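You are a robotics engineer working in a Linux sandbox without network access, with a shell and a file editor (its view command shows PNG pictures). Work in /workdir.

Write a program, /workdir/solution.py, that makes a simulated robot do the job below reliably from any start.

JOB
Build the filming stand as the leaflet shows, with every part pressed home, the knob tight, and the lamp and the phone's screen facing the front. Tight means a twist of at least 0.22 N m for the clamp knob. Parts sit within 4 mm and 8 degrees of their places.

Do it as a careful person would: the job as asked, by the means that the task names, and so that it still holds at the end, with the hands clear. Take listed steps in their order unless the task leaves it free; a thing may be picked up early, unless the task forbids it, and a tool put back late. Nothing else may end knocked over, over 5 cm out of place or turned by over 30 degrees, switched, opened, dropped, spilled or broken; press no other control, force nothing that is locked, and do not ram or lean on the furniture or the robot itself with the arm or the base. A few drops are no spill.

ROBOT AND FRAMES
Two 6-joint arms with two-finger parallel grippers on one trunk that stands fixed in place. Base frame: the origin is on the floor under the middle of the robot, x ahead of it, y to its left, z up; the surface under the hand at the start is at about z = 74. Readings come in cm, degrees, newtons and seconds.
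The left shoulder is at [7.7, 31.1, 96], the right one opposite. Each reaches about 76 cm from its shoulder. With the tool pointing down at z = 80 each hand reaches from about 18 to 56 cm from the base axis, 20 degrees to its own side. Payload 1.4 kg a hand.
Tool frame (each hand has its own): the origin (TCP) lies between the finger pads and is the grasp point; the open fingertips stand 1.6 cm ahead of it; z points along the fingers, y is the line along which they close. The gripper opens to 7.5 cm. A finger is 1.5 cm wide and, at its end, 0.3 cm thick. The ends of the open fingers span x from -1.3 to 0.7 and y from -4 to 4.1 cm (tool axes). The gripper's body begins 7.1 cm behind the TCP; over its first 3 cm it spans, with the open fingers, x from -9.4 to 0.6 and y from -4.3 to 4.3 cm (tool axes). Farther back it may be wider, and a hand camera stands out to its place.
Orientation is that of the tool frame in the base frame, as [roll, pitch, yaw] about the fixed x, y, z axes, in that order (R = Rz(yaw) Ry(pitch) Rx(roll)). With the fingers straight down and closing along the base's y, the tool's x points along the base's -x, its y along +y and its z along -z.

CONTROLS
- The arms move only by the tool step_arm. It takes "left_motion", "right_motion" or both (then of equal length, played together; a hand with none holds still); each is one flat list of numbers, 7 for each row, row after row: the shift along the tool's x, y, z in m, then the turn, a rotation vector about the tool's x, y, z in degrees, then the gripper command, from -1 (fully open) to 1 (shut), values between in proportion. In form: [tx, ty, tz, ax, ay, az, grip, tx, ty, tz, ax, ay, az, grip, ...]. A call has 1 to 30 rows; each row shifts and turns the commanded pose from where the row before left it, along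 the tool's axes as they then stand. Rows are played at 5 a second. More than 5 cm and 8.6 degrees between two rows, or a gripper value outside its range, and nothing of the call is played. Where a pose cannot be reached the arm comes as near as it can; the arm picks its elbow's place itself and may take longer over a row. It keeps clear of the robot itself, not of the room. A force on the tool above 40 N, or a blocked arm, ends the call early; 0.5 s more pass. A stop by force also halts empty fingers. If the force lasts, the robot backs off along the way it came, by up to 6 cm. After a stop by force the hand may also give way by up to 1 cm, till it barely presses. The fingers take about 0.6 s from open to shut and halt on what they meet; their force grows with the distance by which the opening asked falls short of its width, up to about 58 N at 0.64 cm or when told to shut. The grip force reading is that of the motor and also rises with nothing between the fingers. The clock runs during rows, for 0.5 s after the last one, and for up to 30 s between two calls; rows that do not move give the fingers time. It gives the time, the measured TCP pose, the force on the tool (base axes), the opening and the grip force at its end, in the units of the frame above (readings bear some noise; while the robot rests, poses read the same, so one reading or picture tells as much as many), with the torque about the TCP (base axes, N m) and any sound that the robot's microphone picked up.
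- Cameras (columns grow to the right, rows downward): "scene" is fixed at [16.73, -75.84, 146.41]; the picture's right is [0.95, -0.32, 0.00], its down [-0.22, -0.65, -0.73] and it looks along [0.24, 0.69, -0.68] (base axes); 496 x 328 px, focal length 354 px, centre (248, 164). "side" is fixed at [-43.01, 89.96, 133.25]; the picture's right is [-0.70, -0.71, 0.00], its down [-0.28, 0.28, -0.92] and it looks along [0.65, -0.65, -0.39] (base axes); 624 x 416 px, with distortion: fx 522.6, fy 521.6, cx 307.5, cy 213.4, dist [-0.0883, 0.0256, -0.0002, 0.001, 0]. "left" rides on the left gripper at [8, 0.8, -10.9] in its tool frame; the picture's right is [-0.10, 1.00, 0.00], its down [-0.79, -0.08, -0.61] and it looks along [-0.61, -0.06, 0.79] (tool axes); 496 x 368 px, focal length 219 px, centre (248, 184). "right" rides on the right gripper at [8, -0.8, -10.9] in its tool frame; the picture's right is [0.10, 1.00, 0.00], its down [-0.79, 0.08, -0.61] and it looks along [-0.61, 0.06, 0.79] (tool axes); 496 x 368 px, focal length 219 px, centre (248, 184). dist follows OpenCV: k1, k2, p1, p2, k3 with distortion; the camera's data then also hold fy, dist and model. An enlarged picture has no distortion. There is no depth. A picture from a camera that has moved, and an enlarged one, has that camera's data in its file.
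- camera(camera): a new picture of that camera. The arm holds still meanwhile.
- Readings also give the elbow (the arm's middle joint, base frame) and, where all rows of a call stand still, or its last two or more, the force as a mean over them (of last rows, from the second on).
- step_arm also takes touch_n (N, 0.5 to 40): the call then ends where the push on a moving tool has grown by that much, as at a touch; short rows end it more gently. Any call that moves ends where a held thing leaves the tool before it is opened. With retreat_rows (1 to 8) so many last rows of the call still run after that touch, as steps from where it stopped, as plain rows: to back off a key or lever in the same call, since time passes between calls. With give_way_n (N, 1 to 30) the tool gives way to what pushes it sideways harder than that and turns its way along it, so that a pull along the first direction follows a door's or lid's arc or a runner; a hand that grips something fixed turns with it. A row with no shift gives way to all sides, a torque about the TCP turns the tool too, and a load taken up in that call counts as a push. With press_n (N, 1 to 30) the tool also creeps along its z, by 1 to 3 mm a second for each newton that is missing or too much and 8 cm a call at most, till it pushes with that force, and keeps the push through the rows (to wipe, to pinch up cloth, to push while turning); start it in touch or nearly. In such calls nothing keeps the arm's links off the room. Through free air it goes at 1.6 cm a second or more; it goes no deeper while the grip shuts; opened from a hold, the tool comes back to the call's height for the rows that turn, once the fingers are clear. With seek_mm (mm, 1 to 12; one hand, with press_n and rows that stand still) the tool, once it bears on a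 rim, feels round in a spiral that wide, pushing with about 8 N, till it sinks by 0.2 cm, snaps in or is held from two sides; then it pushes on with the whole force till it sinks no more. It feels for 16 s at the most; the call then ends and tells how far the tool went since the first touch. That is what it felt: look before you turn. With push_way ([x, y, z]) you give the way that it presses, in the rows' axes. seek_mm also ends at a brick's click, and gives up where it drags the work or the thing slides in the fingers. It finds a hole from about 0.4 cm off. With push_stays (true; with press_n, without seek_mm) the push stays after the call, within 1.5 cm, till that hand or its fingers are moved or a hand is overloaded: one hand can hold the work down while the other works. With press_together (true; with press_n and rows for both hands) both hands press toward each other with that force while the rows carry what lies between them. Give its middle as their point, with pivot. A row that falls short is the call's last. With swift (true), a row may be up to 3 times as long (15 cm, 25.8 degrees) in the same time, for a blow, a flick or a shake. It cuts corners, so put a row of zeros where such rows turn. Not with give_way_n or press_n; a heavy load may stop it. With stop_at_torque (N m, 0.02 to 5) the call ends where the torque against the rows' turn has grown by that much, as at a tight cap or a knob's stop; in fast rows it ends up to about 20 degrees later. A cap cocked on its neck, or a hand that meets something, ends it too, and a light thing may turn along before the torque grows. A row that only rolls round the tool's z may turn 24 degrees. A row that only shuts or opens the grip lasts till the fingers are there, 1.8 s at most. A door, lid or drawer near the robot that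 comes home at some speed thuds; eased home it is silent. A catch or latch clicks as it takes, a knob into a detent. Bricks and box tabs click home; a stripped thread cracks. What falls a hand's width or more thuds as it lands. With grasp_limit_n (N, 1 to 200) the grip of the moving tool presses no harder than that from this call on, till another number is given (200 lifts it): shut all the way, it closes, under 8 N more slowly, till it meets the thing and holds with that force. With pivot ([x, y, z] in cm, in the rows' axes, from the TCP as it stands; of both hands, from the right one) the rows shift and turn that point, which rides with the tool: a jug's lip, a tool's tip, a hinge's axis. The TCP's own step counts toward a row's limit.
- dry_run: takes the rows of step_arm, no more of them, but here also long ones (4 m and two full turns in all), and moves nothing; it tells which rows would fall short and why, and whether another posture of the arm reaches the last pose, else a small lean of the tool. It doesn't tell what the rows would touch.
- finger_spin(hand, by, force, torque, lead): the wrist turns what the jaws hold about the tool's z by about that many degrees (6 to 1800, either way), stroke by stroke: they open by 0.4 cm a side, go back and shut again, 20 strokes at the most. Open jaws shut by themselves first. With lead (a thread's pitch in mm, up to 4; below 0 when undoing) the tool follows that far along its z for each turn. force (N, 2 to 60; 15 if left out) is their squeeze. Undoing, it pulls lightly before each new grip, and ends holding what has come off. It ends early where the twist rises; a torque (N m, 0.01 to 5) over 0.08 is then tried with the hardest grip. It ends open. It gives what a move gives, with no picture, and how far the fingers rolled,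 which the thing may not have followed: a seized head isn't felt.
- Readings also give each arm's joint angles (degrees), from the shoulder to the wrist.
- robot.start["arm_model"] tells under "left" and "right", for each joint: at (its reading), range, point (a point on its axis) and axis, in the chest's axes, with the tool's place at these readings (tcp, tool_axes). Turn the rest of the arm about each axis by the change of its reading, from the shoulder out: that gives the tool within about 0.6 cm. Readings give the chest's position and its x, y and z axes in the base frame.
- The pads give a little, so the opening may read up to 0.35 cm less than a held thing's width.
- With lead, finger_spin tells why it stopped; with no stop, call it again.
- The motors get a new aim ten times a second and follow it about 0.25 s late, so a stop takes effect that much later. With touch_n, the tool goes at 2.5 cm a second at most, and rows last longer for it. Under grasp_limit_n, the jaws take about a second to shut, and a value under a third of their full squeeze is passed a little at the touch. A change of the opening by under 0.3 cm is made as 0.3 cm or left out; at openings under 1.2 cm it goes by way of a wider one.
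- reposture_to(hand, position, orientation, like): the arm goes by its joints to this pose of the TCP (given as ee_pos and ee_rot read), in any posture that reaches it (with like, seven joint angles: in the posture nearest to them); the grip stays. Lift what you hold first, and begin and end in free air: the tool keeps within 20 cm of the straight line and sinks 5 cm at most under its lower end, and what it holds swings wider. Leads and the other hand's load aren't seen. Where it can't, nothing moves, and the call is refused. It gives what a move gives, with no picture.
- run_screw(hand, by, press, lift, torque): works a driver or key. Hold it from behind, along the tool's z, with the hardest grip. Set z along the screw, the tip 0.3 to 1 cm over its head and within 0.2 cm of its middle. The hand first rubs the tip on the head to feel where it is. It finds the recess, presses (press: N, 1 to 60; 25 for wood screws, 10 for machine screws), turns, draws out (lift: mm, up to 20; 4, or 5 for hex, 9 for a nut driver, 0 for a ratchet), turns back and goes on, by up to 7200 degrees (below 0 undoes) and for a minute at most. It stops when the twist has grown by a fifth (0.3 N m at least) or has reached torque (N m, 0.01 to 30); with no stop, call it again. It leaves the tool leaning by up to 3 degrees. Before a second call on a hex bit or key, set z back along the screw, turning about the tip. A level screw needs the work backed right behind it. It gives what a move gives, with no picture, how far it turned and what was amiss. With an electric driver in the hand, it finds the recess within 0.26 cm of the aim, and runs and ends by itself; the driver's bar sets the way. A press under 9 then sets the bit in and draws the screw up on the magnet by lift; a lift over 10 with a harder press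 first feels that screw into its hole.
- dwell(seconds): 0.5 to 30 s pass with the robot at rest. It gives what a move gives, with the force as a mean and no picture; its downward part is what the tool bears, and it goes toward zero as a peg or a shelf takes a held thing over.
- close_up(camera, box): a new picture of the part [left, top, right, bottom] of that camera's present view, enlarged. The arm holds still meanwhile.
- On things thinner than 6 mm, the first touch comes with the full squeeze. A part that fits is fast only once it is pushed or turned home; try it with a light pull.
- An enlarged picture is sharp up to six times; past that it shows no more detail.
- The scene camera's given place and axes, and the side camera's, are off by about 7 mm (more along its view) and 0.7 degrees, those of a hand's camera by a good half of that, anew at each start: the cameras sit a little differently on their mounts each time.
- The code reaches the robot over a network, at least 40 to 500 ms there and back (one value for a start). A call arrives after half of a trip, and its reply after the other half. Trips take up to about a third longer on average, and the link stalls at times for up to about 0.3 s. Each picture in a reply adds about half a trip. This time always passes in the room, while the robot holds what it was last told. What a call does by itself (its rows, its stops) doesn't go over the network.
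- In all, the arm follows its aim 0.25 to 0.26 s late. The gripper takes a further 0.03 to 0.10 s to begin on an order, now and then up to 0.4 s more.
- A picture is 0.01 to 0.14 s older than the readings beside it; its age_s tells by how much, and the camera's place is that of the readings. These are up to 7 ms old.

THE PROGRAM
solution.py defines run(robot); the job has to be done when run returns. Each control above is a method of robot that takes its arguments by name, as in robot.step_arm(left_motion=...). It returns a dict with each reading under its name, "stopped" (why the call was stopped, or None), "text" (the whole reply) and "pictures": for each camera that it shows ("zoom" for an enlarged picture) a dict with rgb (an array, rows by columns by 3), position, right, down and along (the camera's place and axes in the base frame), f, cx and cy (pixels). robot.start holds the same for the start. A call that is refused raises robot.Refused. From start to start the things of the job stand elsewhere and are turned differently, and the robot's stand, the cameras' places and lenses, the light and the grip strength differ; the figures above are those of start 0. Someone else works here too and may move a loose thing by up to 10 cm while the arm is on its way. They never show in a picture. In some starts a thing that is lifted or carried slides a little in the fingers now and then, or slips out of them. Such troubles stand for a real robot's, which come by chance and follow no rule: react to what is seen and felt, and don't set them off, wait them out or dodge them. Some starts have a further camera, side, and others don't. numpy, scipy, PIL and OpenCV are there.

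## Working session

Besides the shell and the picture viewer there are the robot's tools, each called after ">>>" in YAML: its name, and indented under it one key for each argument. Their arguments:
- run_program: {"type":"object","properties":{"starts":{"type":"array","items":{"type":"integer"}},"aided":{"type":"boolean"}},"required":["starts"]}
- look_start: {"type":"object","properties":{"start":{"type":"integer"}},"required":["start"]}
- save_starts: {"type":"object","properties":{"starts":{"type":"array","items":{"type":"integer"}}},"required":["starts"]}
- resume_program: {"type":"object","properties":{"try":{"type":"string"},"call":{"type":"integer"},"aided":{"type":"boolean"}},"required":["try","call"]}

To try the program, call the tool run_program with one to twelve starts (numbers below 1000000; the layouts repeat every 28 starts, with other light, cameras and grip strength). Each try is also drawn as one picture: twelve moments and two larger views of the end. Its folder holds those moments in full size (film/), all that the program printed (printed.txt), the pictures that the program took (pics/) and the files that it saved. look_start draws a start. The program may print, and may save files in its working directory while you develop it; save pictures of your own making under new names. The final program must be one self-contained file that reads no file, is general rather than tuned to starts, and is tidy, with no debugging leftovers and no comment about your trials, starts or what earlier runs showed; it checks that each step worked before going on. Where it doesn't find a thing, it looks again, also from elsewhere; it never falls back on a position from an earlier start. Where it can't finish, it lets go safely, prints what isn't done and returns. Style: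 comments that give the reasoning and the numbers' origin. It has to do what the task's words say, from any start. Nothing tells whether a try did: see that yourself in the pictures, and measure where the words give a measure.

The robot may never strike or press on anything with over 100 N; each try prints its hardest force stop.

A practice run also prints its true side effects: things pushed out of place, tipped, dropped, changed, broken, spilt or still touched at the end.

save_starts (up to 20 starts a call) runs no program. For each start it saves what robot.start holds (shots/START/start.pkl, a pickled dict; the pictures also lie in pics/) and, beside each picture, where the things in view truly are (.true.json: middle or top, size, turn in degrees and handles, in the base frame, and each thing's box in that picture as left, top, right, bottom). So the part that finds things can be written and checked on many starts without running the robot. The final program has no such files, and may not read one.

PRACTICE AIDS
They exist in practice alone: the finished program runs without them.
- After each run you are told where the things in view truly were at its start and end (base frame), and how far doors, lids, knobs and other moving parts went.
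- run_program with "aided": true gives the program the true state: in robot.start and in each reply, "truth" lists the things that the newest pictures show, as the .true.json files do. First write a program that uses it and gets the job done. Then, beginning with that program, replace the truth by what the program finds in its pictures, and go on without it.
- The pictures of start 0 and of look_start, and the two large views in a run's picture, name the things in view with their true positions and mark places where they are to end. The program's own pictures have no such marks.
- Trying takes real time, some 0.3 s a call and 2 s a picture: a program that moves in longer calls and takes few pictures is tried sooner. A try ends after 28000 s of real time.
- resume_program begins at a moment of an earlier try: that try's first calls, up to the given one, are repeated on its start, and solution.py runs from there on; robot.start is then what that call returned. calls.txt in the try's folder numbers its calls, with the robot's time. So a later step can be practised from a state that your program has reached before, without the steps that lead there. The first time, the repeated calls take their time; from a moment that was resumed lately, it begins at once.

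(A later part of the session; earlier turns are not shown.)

```bash
cd /workdir && cat dev/ed.py && cat dev/aid.py && cat src/d_parts.py | sed -n 1,135p
```

```text
def sub(f,a,b):
    f=f if '/' in f else [x for x in __import__('glob').glob('/workdir/src/'+f+'_*.py')][0]
    s=open(f).read();assert s.count(a)==1,(f,a,s.count(a));open(f,'w').write(s.replace(a,b))
def span(f,a,z,b):
    """replace from a up to (not including) z"""
    f=f if '/' in f else [x for x in __import__('glob').glob('/workdir/src/'+f+'_*.py')][0]
    s=open(f).read();assert s.count(a)==1,(f,a,s.count(a));i=s.index(a);j=s.index(z,i) if z else len(s);open(f,'w').write(s[:i]+b+s[j:])
"""logging hooks"""
from harness import *
import k_job,builtins
from k_job import Job,Scout,wrist_lever
sl=lambda T:round(math.degrees(math.acos(np.clip(-T[2,2],-1,1))))
def wrap(cls,name,before=None,after=None):
    f=getattr(cls,name)
    def g(self,*a,**k):
        if before: before(self,*a,**k)
        r=f(self,*a,**k)
        if after: after(self,r,*a,**k)
        return r
    setattr(cls,name,g)
def hooks(robot):
    now=lambda j=0:f"[{robot.n} t={robot.last['t']:.0f} cpu={time.process_time():.0f}]"
    wrap(Job,'grasp',lambda j,th,p:log(now(j),'GRASP',th.name,p.arm.side,f'cost {p.cost:.1f} slant {sl(th.T@p.grasp)}','skew'*p.skewed,'at',th.middle.round(1),'grip',p.grasp[:3,3]),
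         lambda j,r,th,p:log('  width',p.arm.width,'want',p.width,'off',between(th.T@p.grasp,p.arm.T)*DEG))
    wrap(Job,'take',None,lambda j,r,th,p:log('  in hand',between(inv(p.grasp),th.local)*DEG))
    st=lambda tag:(lambda j,r,p:log(' ',now(j),tag,'off',between(p.T,p.arm.load.T)*DEG,'h %.2f'%p.offset[2]))
    wrap(k_job.Planner,'direct',None,lambda p,r,arm,g:log('  direct %.1f'%r.cost))
    wrap(Job,'sink',None,st('sink'))
    def hov(j,r,p,*a,**k): j._h=p.offset
    wrap(Job,'hover',None,hov)
    def tapped(j,r,p,aside,*a):
        d=between(p.T,p.arm.load.T)*DEG;log(f'  tap[{j.robot.n}] aim',np.array(aside),'hover',j._h[:2],'land',p.offset[:2],'h %.2f'%(p.offset[2]-p.goal.depth),'rot',d[3:].round(1))
    wrap(Job,'tap',None,tapped)
    wrap(Job,'enter',lambda j,p:log(now(j),'FIT',p.arm.side,f'cost {p.cost:.1f} slant {sl(p.tool_at(0))} short {p.short:.1f}'))
    wrap(Job,'look_at_seat',None,lambda j,r,arm,th,g:log(' ',now(j),'left high %.2f'%r,truth_of(j.robot,th) or ''))
    wrap(Job,'drag',None,lambda j,r,base,p,path:log(' ',now(j),'dragged off',between(path[-1],base.T)*DEG))
    wrap(Job,'set_down',lambda j,p:log(now(j),'PUT',p.T[:3,3]))
    wrap(Job,'push',None,lambda j,r,arm,**k:log(' ',now(j),'push snap',j.robot.open_catches<=0,'lever %.1f'%wrist_lever(arm.T)))
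    wrap(Job,'fit_part',lambda j,k,g,a:(save(j,j.robot,k.name),log(now(j),'STEP',k.name,'afresh'*a)),None)
    wrap(Job,'move_base',lambda j:(save(j,j.robot,'base'),log(now(j),'STEP base')),None)
    wrap(Job,'look_over',lambda j:(save(j,j.robot,'over'),log(now(j),'STEP over')),lambda j,r:log(now(j),'WRONG',r,{t.name[:5]:round(t.local[2,3]-g.local[2,3],2) for t,g in j.done.values()}))
    wrap(Search,'adopt',None,lambda s,r,k,res,*a:log('  adopt',k.name,f'{res.score:.2f}','clear'*int(res.clear),r.middle.round(1),'tilt %d'%sl(r.T@turn(X,180)),len(s.clues),'views'))
    wrap(Search,'collect',None,lambda s,r,*a:log(' ',now(),'collected; missing',[k.name for k in r]))
    wrap(Scout,'look_for',None,lambda s,r,th,*a:r.score>.12 or log('  notfound',th.name,f'{r.score:.2f}'))
    wrap(Scout,'take_stock',lambda s,a,b:save((s,a,b),robot,'stock'))
    wrap(Scout,'seek',lambda s,th:log(now(),'SEEK',th.name))
    def pr(*a):
        builtins.print(*a);log(now(),'SAYS',*a)
        if sys.exc_info()[0] and sys.exc_info()[0] is not Trouble: log(traceback.format_exc())
    k_job.print=sys.modules['j_scout'].print=pr
def stop(*a): raise SystemExit
def main(robot,survey_only=False):
    try:
        r=resumed(robot)
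        if r:
            hooks(r[0]);j=r[1];k_job.Job=lambda robot:(setattr(k_job,'Job',Job),j)[1]
            j.scout.survey=lambda:None
            if j.built: j.move_base=lambda:None
            k_job.run(r[0])
        else:
            robot=Proxy(robot)
            if survey_only: Scout.take_stock=stop
            hooks(robot);patch();k_job.run(robot)
    except SystemExit: pass
    except Exception: log(traceback.format_exc())
from c_kinematics import *

# --------------------------------------------------------------------------------------
# The kit. Sizes are measured from enlarged pictures, to about 0.2 mm. Each thing's frame has
# its origin in the middle of its underside, z up as it sits in the stand, the front at -y.
# --------------------------------------------------------------------------------------
TABLE, BOARD = 74.0, 74.6  # heights of the table top and of the work board on it
PAD = 0.7                  # the middle of a grip lies this far ahead of the TCP, 0.8 cm from the fingertips


class Kind:
    """A sort of thing: its look, a plainer body for clearance, and how it can rest and be held.

    turns: its symmetry about z. rests: the directions of its own that can point down, of which
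    the first few (steady) are safe to put it down on. grips: (middle, closing axis, width, cost).
    """

    def __init__(self, name, solids, body=None, turns=1, rests=(-Z,), steady=1, grips=(), mass=0.03, soft=False):
        self.name, self.turns, self.grips, self.mass, self.soft = name, turns, grips, mass, soft
        size = np.ptp(np.vstack([s.corners for s in solids]), axis=0).max()
        self.shape, self.body = Shape(solids, 0.12 if size < 30 else 0.5), Shape(body or solids, None)
        self.symmetries = np.array([turn(Z, 360 * k / turns) for k in range(turns)])
        self.rests = [self.resting(down) for down in rests]
        self.steady = self.rests[:steady]

    def resting(self, down):
        """Its pose on the plane z = 0 with this direction of its own pointing down."""
        R = swing(unit(np.array(down, float)), -Z)
        return shift(*-apply(R, self.shape.middle)[:2], -apply(R, self.shape.corners)[:, 2].min()) @ R

    def probes(self):
        return surface(self.body.solids, max(0.6, self.body.reach / 9))[0]

    def skin(self):
        return surface(self.body.solids, 0.4)[0]


def both_ways(middle, width, cost=0.0):
    return [(middle, X, width, cost), (middle, Y, width, cost)]


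def all_round(height, width):
    return [((0, 0, height), turn(Z, angle)[:3, 0], width, 0.0) for angle in range(0, 180, 15)]


def stand_arm(name, length, colour):
    bar = box(length - 2.89, 1.76, 0, 1.57, colour, ((length + 0.51) / 2, 0))
    return Kind(name, walls((3.39, 3.39), (2.11, 2.11), 0, 2, colour) + bar
                + walls((2.38, 2.38), (1.29, 1.29), 0, 1.99, colour, (length, 0)),
                box(3.4, 3.4, 0, 2, colour) + bar + box(2.4, 2.4, 0, 2, colour, (length, 0)),
                rests=[-Z, Z, (0.5 / length, 1, 0), (0.5 / length, -1, 0)], steady=4,
                grips=[((0, 0, 1.25), Y, 3.4, 0), ((3.9, 0, 1.15), Y, 1.76, 1.5), ((3.9, 0, 0.8), Z, 1.57, 3),
                       ((length, 0, 1.25), Y, 2.4, 4)])


def holed(wide, deep, holes):
    """A wooden block with the mouths of its holes (x, y, width, depth) drawn on top."""
    return box(wide, deep, 0, 2.2, "wood") + [box(w, d, 2.2, 2.21, "hole", (x, y))[0] for x, y, w, d in holes]


PEG = box(1.19, 1.19, 0, 1.4, "black", radius=0.05)
SOCKET, FRAME = (0, 2.5), (6.8, -3.4)

BASE = Kind("base", box(20, 14, 0, 1.2, "dark", radius=0.2) + walls((3.78, 3.78), (2.1, 2.1), 1.2, 3.4, "dark", SOCKET)
            + walls((3.8, 5.6), (3.2, 5.0), 1.2, 1.79, "dark", FRAME) + box(6.05, 1.82, 1.2, 1.22, "white", (-5.49, -5.4)),
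            box(20, 14, 0, 1.2, "dark") + box(3.8, 3.8, 1.2, 3.4, "dark", SOCKET) + box(3.8, 5.6, 1.2, 1.8, "dark", FRAME),
            grips=both_ways((*SOCKET, 2.4), 3.8), mass=1.4)
REMOTE = Kind("shutter remote", box(3.0, 4.8, 0, 1.56, "white", radius=0.28) + lathe([(0.91, 1.56), (0.91, 1.6)], "red"),
              box(3.0, 4.8, 0, 1.6, "white"), turns=2, rests=[-Z, X, Z], steady=2,
              grips=[((0, 0, 1.55), X, 3.0, 0), ((0, 0, 1.55), Y, 4.8, 0.5), ((0, 0, 1.1), X, 3.0, 0.5)])
COLUMN = Kind("column", box(1.95, 1.95, 0, 2.2, "metal") + box(3.17, 3.17, 2.2, 2.56, "metal")
              + box(1.95, 1.95, 2.56, 13.78, "metal") + lathe([(0.4, 13.78), (0.4, 15.6)], "metal", sides=12),
              box(1.96, 1.96, 0, 15.6, "metal") + box(3.2, 3.2, 2.2, 2.6, "metal"),
              turns=4, rests=[(1, 0, 0.054), -Z], mass=0.15,
              grips=[g for z, cost in ((1.1, 1.5), (4, 0.8), (6, 0.3), (8, 0), (10, 0.2), (12.4, 0.6)) for g in both_ways((0, 0, z), 2.0, cost)])
SLEEVE = Kind("sleeve", walls((3.17, 3.17), (2.11, 2.11), 0, 1.8, "black"), box(3.2, 3.2, 0, 1.8, "black"),
              turns=4, rests=[-Z, X], grips=both_ways((0, 0, 1.2), 3.2))
SHORT_ARM, LONG_ARM = stand_arm("short arm", 7.5, "red"), stand_arm("long arm", 11.5, "blue")
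MEDIUM_ARM = stand_arm("medium arm", 8.0, "yellow")
KNOB = Kind("clamp knob", lathe([(1.81, 0), (1.81, 1.79), (1.61, 1.99)], "black")
            + lathe([(0.45, -0.01), (0.45, 0)], "hole", sides=12),
            lathe([(1.87, 0), (1.87, 2.0)], "black", sides=12), turns=24, rests=[-Z, X, Z], steady=2, grips=all_round(1.2, 3.6))
CRADLE = Kind("cradle", PEG + box(15.6, 1.78, 1.4, 1.73, "light") + walls((15.6, 1.78), (15.0, 1.01), 1.73, 3.39, "light"),
              PEG + box(15.6, 1.8, 1.4, 3.4, "light"), turns=2, rests=[Y, Z], mass=0.05,
              grips=[((x, 0, 2.6), Y, 1.8, (x / 4) ** 2) for x in (0, -2.5, 2.5, -5, 5, -6.8, 6.8)]
              + [((x, 0, 2.4), Z, 2.0, (x / 4) ** 2) for x in (-2.6, 2.6, -3.8, 3.8, -5.5, 5.5)])
LAMP = Kind("lamp", PEG + box(2.18, 2.18, 1.4, 2.0, "black", radius=0.08) + box(6.4, 1.94, 2.0, 6.6, "black", radius=0.3)
            + box(5.8, 0.04, 2.28, 6.29, "led", (0, -0.99)),
            PEG + box(2.2, 2.2, 1.4, 2.0, "black") + box(6.4, 2.0, 2.0, 6.6, "black"),
            rests=[(0, 1, 0.02), (0, -1, 0.02), X, -X, Z], steady=2, mass=0.08,
            grips=[((0, 0, 4.6), Y, 2.0, 0), ((0, 0, 5.5), Y, 2.0, 0.2), ((0, 0, 4.3), X, 6.4, 0.6), ((0, 0, 5.2), X, 6.4, 0.7),
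                   ((0, 0, 3.2), X, 6.4, 0.7), ((2.2, 0, 4.3), Z, 4.6, 1.2), ((-2.2, 0, 4.3), Z, 4.6, 1.2), ((0, 0, 1.7), X, 2.2, 1.5)])
MICROPHONE = Kind("microphone", PEG + box(2.2, 2.2, 1.4, 2.59, "black", radius=0.08)
                  + lathe([(0.8, 2.59), (0.8, 5.95), (0.65, 6.1)], "metal"),
                  PEG + box(2.2, 2.2, 1.4, 2.6, "black") + lathe([(0.85, 2.6), (0.85, 6.1)], "metal", sides=8),
                  turns=4, rests=[(1, 0, 0.088)],
                  grips=both_ways((0, 0, 2.3), 2.2) + both_ways((0, 0, 1.9), 2.2, 0.3) + both_ways((0, 0, 4.0), 1.6, 0.4)
                  + both_ways((0, 0, 5.1), 1.6, 0.6) + [((0, 0, 3.05), Z, 6.1, 4)])
PHONE = Kind("phone", box(14.8, 0.88, 0, 7.1, "purple", radius=0.35) + box(14.2, 0.02, 0.22, 6.88, "black", (0, -0.45))
             + box(14.2, 0.02, 0.1, 7.0, "purple", (0, 0.45)),
             box(14.8, 0.9, 0, 7.1, "purple"), rests=[Y, -Y], steady=0, mass=0.19,
             grips=[((x, 0, z), Y, 0.9, (x / 2.5) ** 2 + 0.2 * (z < 5)) for x in (0, -2, 2, -4, 4) for z in (5.4, 4.0)]
             + [((x, y, 3.55), Z, 7.1, 8) for x in (-2.5, 2.5) for y in (-0.5, 0.5)])
WINDSCREEN = Kind("windscreen", lathe([(1.48, 0), (1.645, 0.6), (1.645, 2.8), (1.31, 3.59), (0.59, 4.0)], "orange"),
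                  lathe([(1.62, 0), (1.62, 3.2), (1.0, 4.0)], "orange", sides=12), turns=24, rests=[X, -Z], steady=2,
                  grips=all_round(1.3, 3.1) + all_round(2.5, 3.1), mass=0.005, soft=True)
PHONE_BLOCK = Kind("phone block", holed(7, 18, [(-2, 0, 1.06, 15.2), (1.8, 0, 1.36, 1.36)]), box(7, 18, 0, 2.2, "wood"))
# The phone hides much of its block, so at first the two are sought as one.
PHONE_IN_BLOCK = Kind("phone in its block", PHONE_BLOCK.shape.solids + box(0.88, 14.8, 2.2, 7.55, "phone", (-2, 0), 0.35))
PARTS_BLOCK = Kind("parts block", holed(11, 19, [(-3, 7, 2.16, 2.16), (3, 0, 1.36, 1.36), (-3, -6, 1.36, 1.36)]),
                   box(11, 19, 0, 2.2, "wood"))
LEAFLET = Kind("leaflet", box(42, 0.1, 0, 29.7, "white"), box(44, 2, -1, 30.7, "white"), rests=[(0, 0.5, -0.866)])
WORK_BOARD = Kind("work board", box(84, 35, 0, 0.6, "mat"), turns=2)


# --------------------------------------------------------------------------------------
# The hand, in the tool frame, from the description and from pictures of it.
# --------------------------------------------------------------------------------------
def finger(side, opening, tip=1.33, grow=0.0):
    """Two wedges; the tips close a little ahead of the roots."""
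    rings = [[(x, side * y, z) for x, y in ((front + grow, inner), (back - grow, inner),
                                             (front + grow, opening / 2 + thick + grow),
                                             (back - grow, opening / 2 + 0.8 * thick + grow))]
             for z, front, back, thick in ((tip, 0.62, -0.5, 0.29), (-1.2, 0.6, -2.9, 0.76), (-5.6, 0.8, -6.6, 2.39))
             for inner in [opening / 2 - 0.035 + 0.05 * (1.33 - z) - grow / 2]]
    return [Solid(rings[0] + rings[1], "black"), Solid(rings[1] + rings[2], "black")]


PALM = (box(10.2, 8.8, -9.5, -7.1, "black", (-4.4, 0)) + lathe([(3.2, -19), (3.2, -9.5)], "black", (-4.4, 0), 8)
        + box(9.6, 2.4, -13.0, -11.6, "black", (3.3, 0)) + box(3.6, 4.6, -14.2, -10.4, "black", (9.3, 0)))


@functools.lru_cache(None)
```

```bash
cd /workdir && cat dev/offline.py dev/x8.py dev/x9.py dev/cp.py
```

```text
from dbg import *
from i_search import *
from gt import fulltruth
NAMES={'stand base':BASE,'spacer sleeve':SLEEVE,'short stand arm':SHORT_ARM,'long stand arm':LONG_ARM,'medium stand arm':MEDIUM_ARM,'shutter remote':REMOTE,'square column':COLUMN,'clamp knob':KNOB,'microphone':MICROPHONE,'foam windscreen':WINDSCREEN,'video lamp':LAMP,'phone cradle':CRADLE,'phone':PHONE,'phone block':PHONE_BLOCK,'parts block':PARTS_BLOCK,'work board':WORK_BOARD}
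def candidates(t):
    k=NAMES[t['name']];c=pose(p=t['centre']);m=pose(p=-k.shape.middle)
    extra={'medium stand arm':-90,'short stand arm':180}.get(t['name'],0)
    if t['tilt']<1: return [c@turn(Z,t['yaw']+extra)@m]
    if t['tilt']<20: return [c@turn(Z,t['yaw'])@turn(a,t['tilt'])@turn(Z,extra)@m for a in (X,-X,Y,-Y)]
    return [c@turn(Z,t['yaw']+j*90)@turn(Y,t['tilt'])@turn(Z,r)@m for j in range(4) for r in ((90,270) if k in(LAMP,CRADLE) else (0,))]
class Fake:
    class Refused(Exception): pass
    def __init__(s,n): s.start=pickle.load(open(f'/workdir/shots/{n}/start.pkl','rb'))
def scene(n):
    b=Bench(Fake(n))
    for t in fulltruth(n):
        k=NAMES[t['name']];th=b.add(k,candidates(t)[0],spread(.1,.1,.05,.5,.5,1));th.t=t
    return b
def layout(n):
    b=Bench(Fake(n))
    for name,T in pickle.load(open('/workdir/dev/layouts.pkl','rb'))[n]: b.add(NAMES[name],T,spread(.1,.1,.05,.5,.5,1))
    return b
def get(b,kind): return [t for t in b.things if t.kind is kind]
COL={'black':(20,20,20),'dark':(70,70,70),'white':(255,255,255),'red':(220,30,30),'blue':(30,80,220),'yellow':(240,200,0),'metal':(170,200,210),'light':(235,235,200),'purple':(130,40,190),'orange':(255,120,0),'wood':(190,140,80),'mat':(150,150,150),'led':(255,255,150),'hole':(0,0,0)}
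def topview(b,k=3.0,extra=()):
    im=np.full((int(72*k),int(130*k),3),205,np.uint8)
    px=lambda p:np.c_[(65-p[:,1])*k,(80-p[:,0])*k].round().astype(np.int32)
    S=[(apply(t.T,s.corners),COL[s.colour]) for t in b.things for s in t.kind.shape.solids]+[(s.corners,(90,90,110)) for s in TRUNK.solids]
    for c,col in sorted(S,key=lambda e:e[0][:,2].max()): cv2.fillConvexPoly(im,cv2.convexHull(px(c)),col)
    for shape,T in extra:
        for s in shape.solids: cv2.polylines(im,[cv2.convexHull(px(apply(T,s.corners)))],True,(0,160,0))
    for y in(30,-30): cv2.circle(im,tuple(map(int,px(np.array([[6,y]]))[0])),int(42*k),(180,180,220))
    return im
# a layout as it stands when a part's turn has come
from offline import *
from k_job import ORDER
def at_step(n,kind):
    b=layout(n);gone=ORDER[:ORDER.index(kind)]
    b.things=[t for t in b.things if t.kind not in gone and t.kind is not BASE]
    return b,get(b,kind)[0]
HARD=((4,MICROPHONE),(9,CRADLE),(17,WINDSCREEN),(21,COLUMN),(22,MICROPHONE),(27,SHORT_ARM),(17,MICROPHONE),(3,LONG_ARM),(14,COLUMN),(15,COLUMN))
if __name__=='__main__':
  for n,kind in HARD:
    b,t=at_step(n,kind);p=Planner(b);o=[]
    for _ in range(3):
        k=p.pick(t);o.append('NONE' if k is None else f"{k.arm.side[0]}{k.cost:.0f}{'skew'*k.skewed} sl{slant(t.T@k.grasp):.0f}")
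    print(n,kind.name,t.middle.round(1),o,flush=True)
# hard picks only
from aid import *
WANT={9:[CRADLE,SHORT_ARM,MICROPHONE],17:[MICROPHONE,WINDSCREEN],21:[SHORT_ARM,COLUMN],22:[LAMP,MICROPHONE],27:[COLUMN,SHORT_ARM],3:[LONG_ARM,MICROPHONE],14:[COLUMN],15:[COLUMN]}
def go(robot):
  try:
    R=Proxy(robot);hooks(R);patch();j=Job(R);b=j.bench
    L=pickle.load(open('/workdir/dev/layouts.pkl','rb'));tr=[t for t in R.truth if t['name']=='stand base'][0]
    n=min(range(28),key=lambda n:min(norm(apply(T,BASE.shape.middle)-tr['centre']) for name,T in L[n] if name=='stand base'))
    log('layout',n)
    for name,T in L[n]: b.add(NAMES[name],T,spread(.2,.2,.05,.5,.5,1))
    b.unseen=[(Shape(box(120, 20, 0, 27, "black", (0, 38)), None), b.board.T if b.board.T[0,1]>0 else b.board.T@turn(Z,180))]
    if b.board.T[0,1]<0: b.board.reset(b.room,b.board.T@turn(Z,180),spread(.2,.2,.05,.5,.5,1))
    for t in b.things: t.checked=t.sure=True
    for a in b.arms.values(): b.calibrate_eye(a);b.park(a)
    for side in SIDES:
      for k in (BASE,PHONE_BLOCK,PARTS_BLOCK)[:1+2*(side=='right')]:
        t=b.all(k)[0];a=b.go_look(t.middle,32,busy=b.arms[side].twin);v=b.picture(a.side,t.corners,3)
        for _ in range(2): b.observe(v,t)
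      b.park(b.arms[side])
    for k in WANT[n]:
        th=b.all(k)[0];th.checked=False;log('STEP',k.name)
        try: j.attempt(lambda a:j.put_aside(th));log('DONE',k.name)
        except Trouble as e: log('FAILED',e);j.recover()
  except Exception: log(traceback.format_exc())
# load a checkpoint offline: j=cp('044_start68',901)
from aid import *
import harness
def cp(folder,n):
    class Un(pickle.Unpickler):
        def find_class(s,m,n): return Exception if n=='Refused' else super().find_class(m,n)
        def persistent_load(s,p): return harness.KINDS[p[1]] if p[0]=='kind' else None
    j=Un(open(f'/workdir/runs/{folder}/cp{n}.pkl','rb')).load()[0]
    for t in j.bench.things: t.squashed=None
    A=j.bench.arms;A['left'].twin,A['right'].twin=A['right'],A['left']
    return j
def goal_of(j,step): 
    return next(g for i,(k,g) in enumerate(k_job.leaflet(j.base,j.placed)) if i==step)
```

```bash
cd /workdir && cat l2 l3; ls runs | tail -10; grep -E "STEP" runs/055_start116/log.txt 2>/dev/null | cut -c1-80; ls runs/055_start116 | head -40 | tr '\n' ' '; cat dev/harness.py
```

```text
#!/bin/bash
# l2 start [from-pattern] : condensed log
cd /workdir; d=$(ls -d runs/* | grep "start$1\$" | tail -1); echo $d; awk "/${2:-.}/{f=1} f" $d/log.txt | grep -v "${3:-^  o[0-9]\|settle\|cands\|CHECK\|^    \|aid.py}" | sed 's/  */ /g; s/\[ /[/g; s/ \]/]/g; s/\([[ -]\)0\./\1./g' | cut -c1-${4:-200}
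#!/usr/bin/env python3
# l3 run-prefix|start : one line per step
import sys,glob,re
def folders(a):
    g=sorted(glob.glob(f'/workdir/runs/*_start{a}'))
    return g[-1:] if g and not a.startswith('0') and not a.endswith('_') else sorted(glob.glob(f'/workdir/runs/{a}*'))
for a in sys.argv[1:]:
  for d in folders(a):
    out=[d.split('/')[-1]+':']
    taps=0
    for l in open(d+'/log.txt'):
        m=re.match(r'\s*\[(\d+) t=(\d+) cpu=(\d+)\] (STEP|SAYS|SEEK|WRONG|PUT|GRASP|left high|push snap) ?(.*)',l)
        if 'tap[' in l: taps+=1;continue
        if 'Traceback' in l: out.append('TRACEBACK')
        if not m: continue
        if taps: out.append(f't{taps}');taps=0
        n,t,c,k,r=m.groups()
        if k=='STEP': out.append(f'|{r.strip().split()[-1][:6] if "arm" not in r else r[:4]}@{n}')
        elif k=='SAYS': out.append(f'<<{n} {r.replace("Trying again: ","")}>>')
        elif k=='WRONG': out.append('WRONG '+r.split("{")[0])
        elif k=='GRASP': out.append('L' if ' left ' in r else 'R')
        elif k=='left high': out.append('h'+r.split()[0]) if abs(float(r.split()[0]))>.2 else 0
        elif k=='push snap': out.append('nosnap') if 'False' in r else 0
        else: out.append(k)
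    print(' '.join(out),f't={t}')
054_start27
054_start9
055_start116
055_start121
055_start122
055_start123
055_start129
055_start134
055_start135
055_start139
[64 t=196 cpu=65] STEP base
[149 t=368 cpu=78] STEP shutter remote 
[185 t=425 cpu=80] STEP column 
[284 t=576 cpu=91] STEP sleeve 
[322 t=629 cpu=95] STEP short arm 
[356 t=673 cpu=99] STEP sleeve 
[398 t=737 cpu=103] STEP long arm 
[462 t=820 cpu=109] STEP sleeve 
[489 t=856 cpu=113] STEP medium arm 
[519 t=906 cpu=118] STEP clamp knob 
[696 t=1309 cpu=129] STEP cradle 
[771 t=1425 cpu=136] STEP lamp 
[846 t=1560 cpu=145] STEP microphone 
[922 t=1696 cpu=163] STEP phone 
[977 t=1816 cpu=170] STEP windscreen 
[1045 t=1938 cpu=178] STEP over
calls.txt cp1045.pkl cp149.pkl cp185.pkl cp284.pkl cp31.pkl cp322.pkl cp356.pkl cp398.pkl cp462.pkl cp489.pkl cp519.pkl cp64.pkl cp696.pkl cp771.pkl cp846.pkl cp922.pkl cp977.pkl film film.png log.txt o027.jpg o028.jpg o029.jpg o030.jpg o031.jpg o032.jpg o033.jpg o034.jpg o035.jpg o036.jpg o037.jpg o038.jpg o039.jpg o040.jpg o041.jpg o042.jpg o043.jpg o044.jpg o045.jpg from offline import *
import traceback
LOG=open('log.txt','w')
def log(*a): print(*a,file=LOG,flush=True)
DEG=np.array([1,1,1,57.3,57.3,57.3])
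Link.n=property(lambda s:s.robot.n);Link.truth=property(lambda s:s.robot.truth);Link.last=property(lambda s:s.robot.last)
class Proxy:
    def __init__(s,r): s._r=r;s.start=r.start;s.Refused=r.Refused;s.n=0;s.last=r.start;s.truth=r.start.get('truth');s.verbose=False
    def __getattr__(s,name):
        f=getattr(s._r,name)
        def call(**k):
            s.n+=1
            try: r=f(**k)
            except s.Refused as e: log('  REFUSED',name,str(e)[:300]);raise
            if r.get('truth'): s.truth=r['truth']
            if 't' in r: s.last=r
            known=('t','stopped','text','pictures','truth','chest position','chest axes')
            extra={a:b for a,b in r.items() if a not in known and not any(a.endswith(e) for e in('_ee_pos','_ee_rot','_ft_force','_ft_torque','_width','_gripper_force','_joint angles','_elbow','_mean force','stops so far',"z of",'of its own'))}
            if r.get('stopped') or extra or s.verbose: log(f'  [{s.n} t={r.get("t")}]',name,{a:b for a,b in k.items() if 'motion' not in a},'stopped:',r.get('stopped'),extra)
            return r
        return call
def from_truth(bench,n):
    T=fulltruth(n%28);things={}
    for t in T:
        k=NAMES[t['name']];C=candidates(t)
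        th=bench.add(k,C[0],spread(.1,.1,.05,.5,.5,1));th.cands=C;th.truthname=t['name']
    return bench.things
def disambiguate(bench,th,view):
    if len(th.cands)==1: return
    view.camera=view.eye.T
    others=[(t.kind.shape,t.T) for t in bench.things if t is not th and t.kind is not WORK_BOARD]
    F=[fit([view],[(th.kind.shape,np.eye(4))],C,spread(.5,.5,.3,2,2,3),others) for C in th.cands]
    i=int(np.argmax([f.support for f in F]));log('  cands',th.name,[round(f.support,2) for f in F])
    th.reset(bench.room,th.cands[i],spread(.3,.3,.1,1,1,2));bench.lay(th)
    if F[i].support>.4: th.cands=[th.cands[i]]
def truth_of(robot,th):
    c=[t for t in robot.truth or [] if NAMES.get(t['name']) is th.kind]
    if not c: return None
    t=min(c,key=lambda t:norm(t['centre']-th.middle))
    return f"true {t['centre']} yaw {t['yaw']} tilt {t['tilt']} est-true {th.middle-t['centre']}"
COUNT=[0]
def patch():
    obs=Bench.observe
    def observe(self,view,thing,*a,**k):
        T0=thing.T;f=obs(self,view,thing,*a,**k)
        if not hasattr(view,'img'): view.img=None;COUNT[0]+=1;view.no=COUNT[0]
        if not thing.checked and thing.parent is self.room and not thing.tumbled: return f
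        view.camera=view.eye.T
        view.img=draw(view,[(thing.shape,thing.T if f.support>=.35 else f.T)],[(t.kind.shape,t.T) for t in self.things if t is not thing and t.kind is not WORK_BOARD],img=view.img)
        cv2.imwrite(f'o{view.no:03d}.jpg',view.img[...,::-1])
        log(f'  o{view.no} [{self.robot.n}] {thing.name} sup {f.support:.2f} n {f.count} d {between(T0,f.T)*DEG}',truth_of(self.robot,thing) or '')
        return f
    Bench.observe=observe
    st=Arm.settle
    def settle(self,T,point,allowed,*a,**k):
        e0=lever(point-self.T[:3,3])@between(self.T,T);n=self.robot.n;r=st(self,T,point,allowed,*a,**k)
        log(f'  settle {self.robot.n-n} calls: {e0*DEG} -> {lever(point-self.T[:3,3])@between(self.T,T)*DEG}');return r
    Arm.settle=settle
import os,json,d_parts
KINDS={k.name:k for k in vars(d_parts).values() if isinstance(k,Kind)}
def save(obj,robot,tag=''):
    class Pk(pickle.Pickler):
        def persistent_id(s,o):
            if isinstance(o,Kind): return ('kind',o.name)
            if isinstance(o,Proxy): return ('robot',0)
    for o in (obj,getattr(obj,'scout',obj)):
        for a in ('survey','move_base'): getattr(o,'__dict__',{}).pop(a,None)
    with open(f'cp{robot.n}.pkl','wb') as f: Pk(f).dump((obj,robot.n,robot.truth,robot.last,COUNT[0]))
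    log('CHECKPOINT',robot.n,tag)
def resumed(robot):
    """state saved by an earlier try, if this is a resumed one"""
    if robot.start.get('t',9)<.5: return None
    def when(f,n): return float([l.split()[1] for l in open(f'/workdir/runs/{f}/calls.txt') if l.split()[0]==n][0])
    folder,n=min((l.split() for l in open('/workdir/resume.txt') if l.strip()),key=lambda a:abs(when(*a)-robot.start['t']));robot=Proxy(robot)
    class Un(pickle.Unpickler):
        def find_class(s,m,n): return robot.Refused if n=='Refused' else super().find_class(m,n)
        def persistent_load(s,p): return KINDS[p[1]] if p[0]=='kind' else robot
    obj,robot.n,robot.truth,robot.last,COUNT[0]=Un(open(f'/workdir/runs/{folder}/cp{n}.pkl','rb')).load();patch()
    for t in obj.bench.things: t.squashed=None
    if not isinstance(obj.robot,Link):
        obj.robot=obj.bench.robot=Link(robot)
        for a in obj.bench.arms.values(): a.robot=obj.robot
    A=obj.bench.arms;A['left'].twin,A['right'].twin=A['right'],A['left']
    for a in A.values(): a.aim=None
    return robot,obj
```

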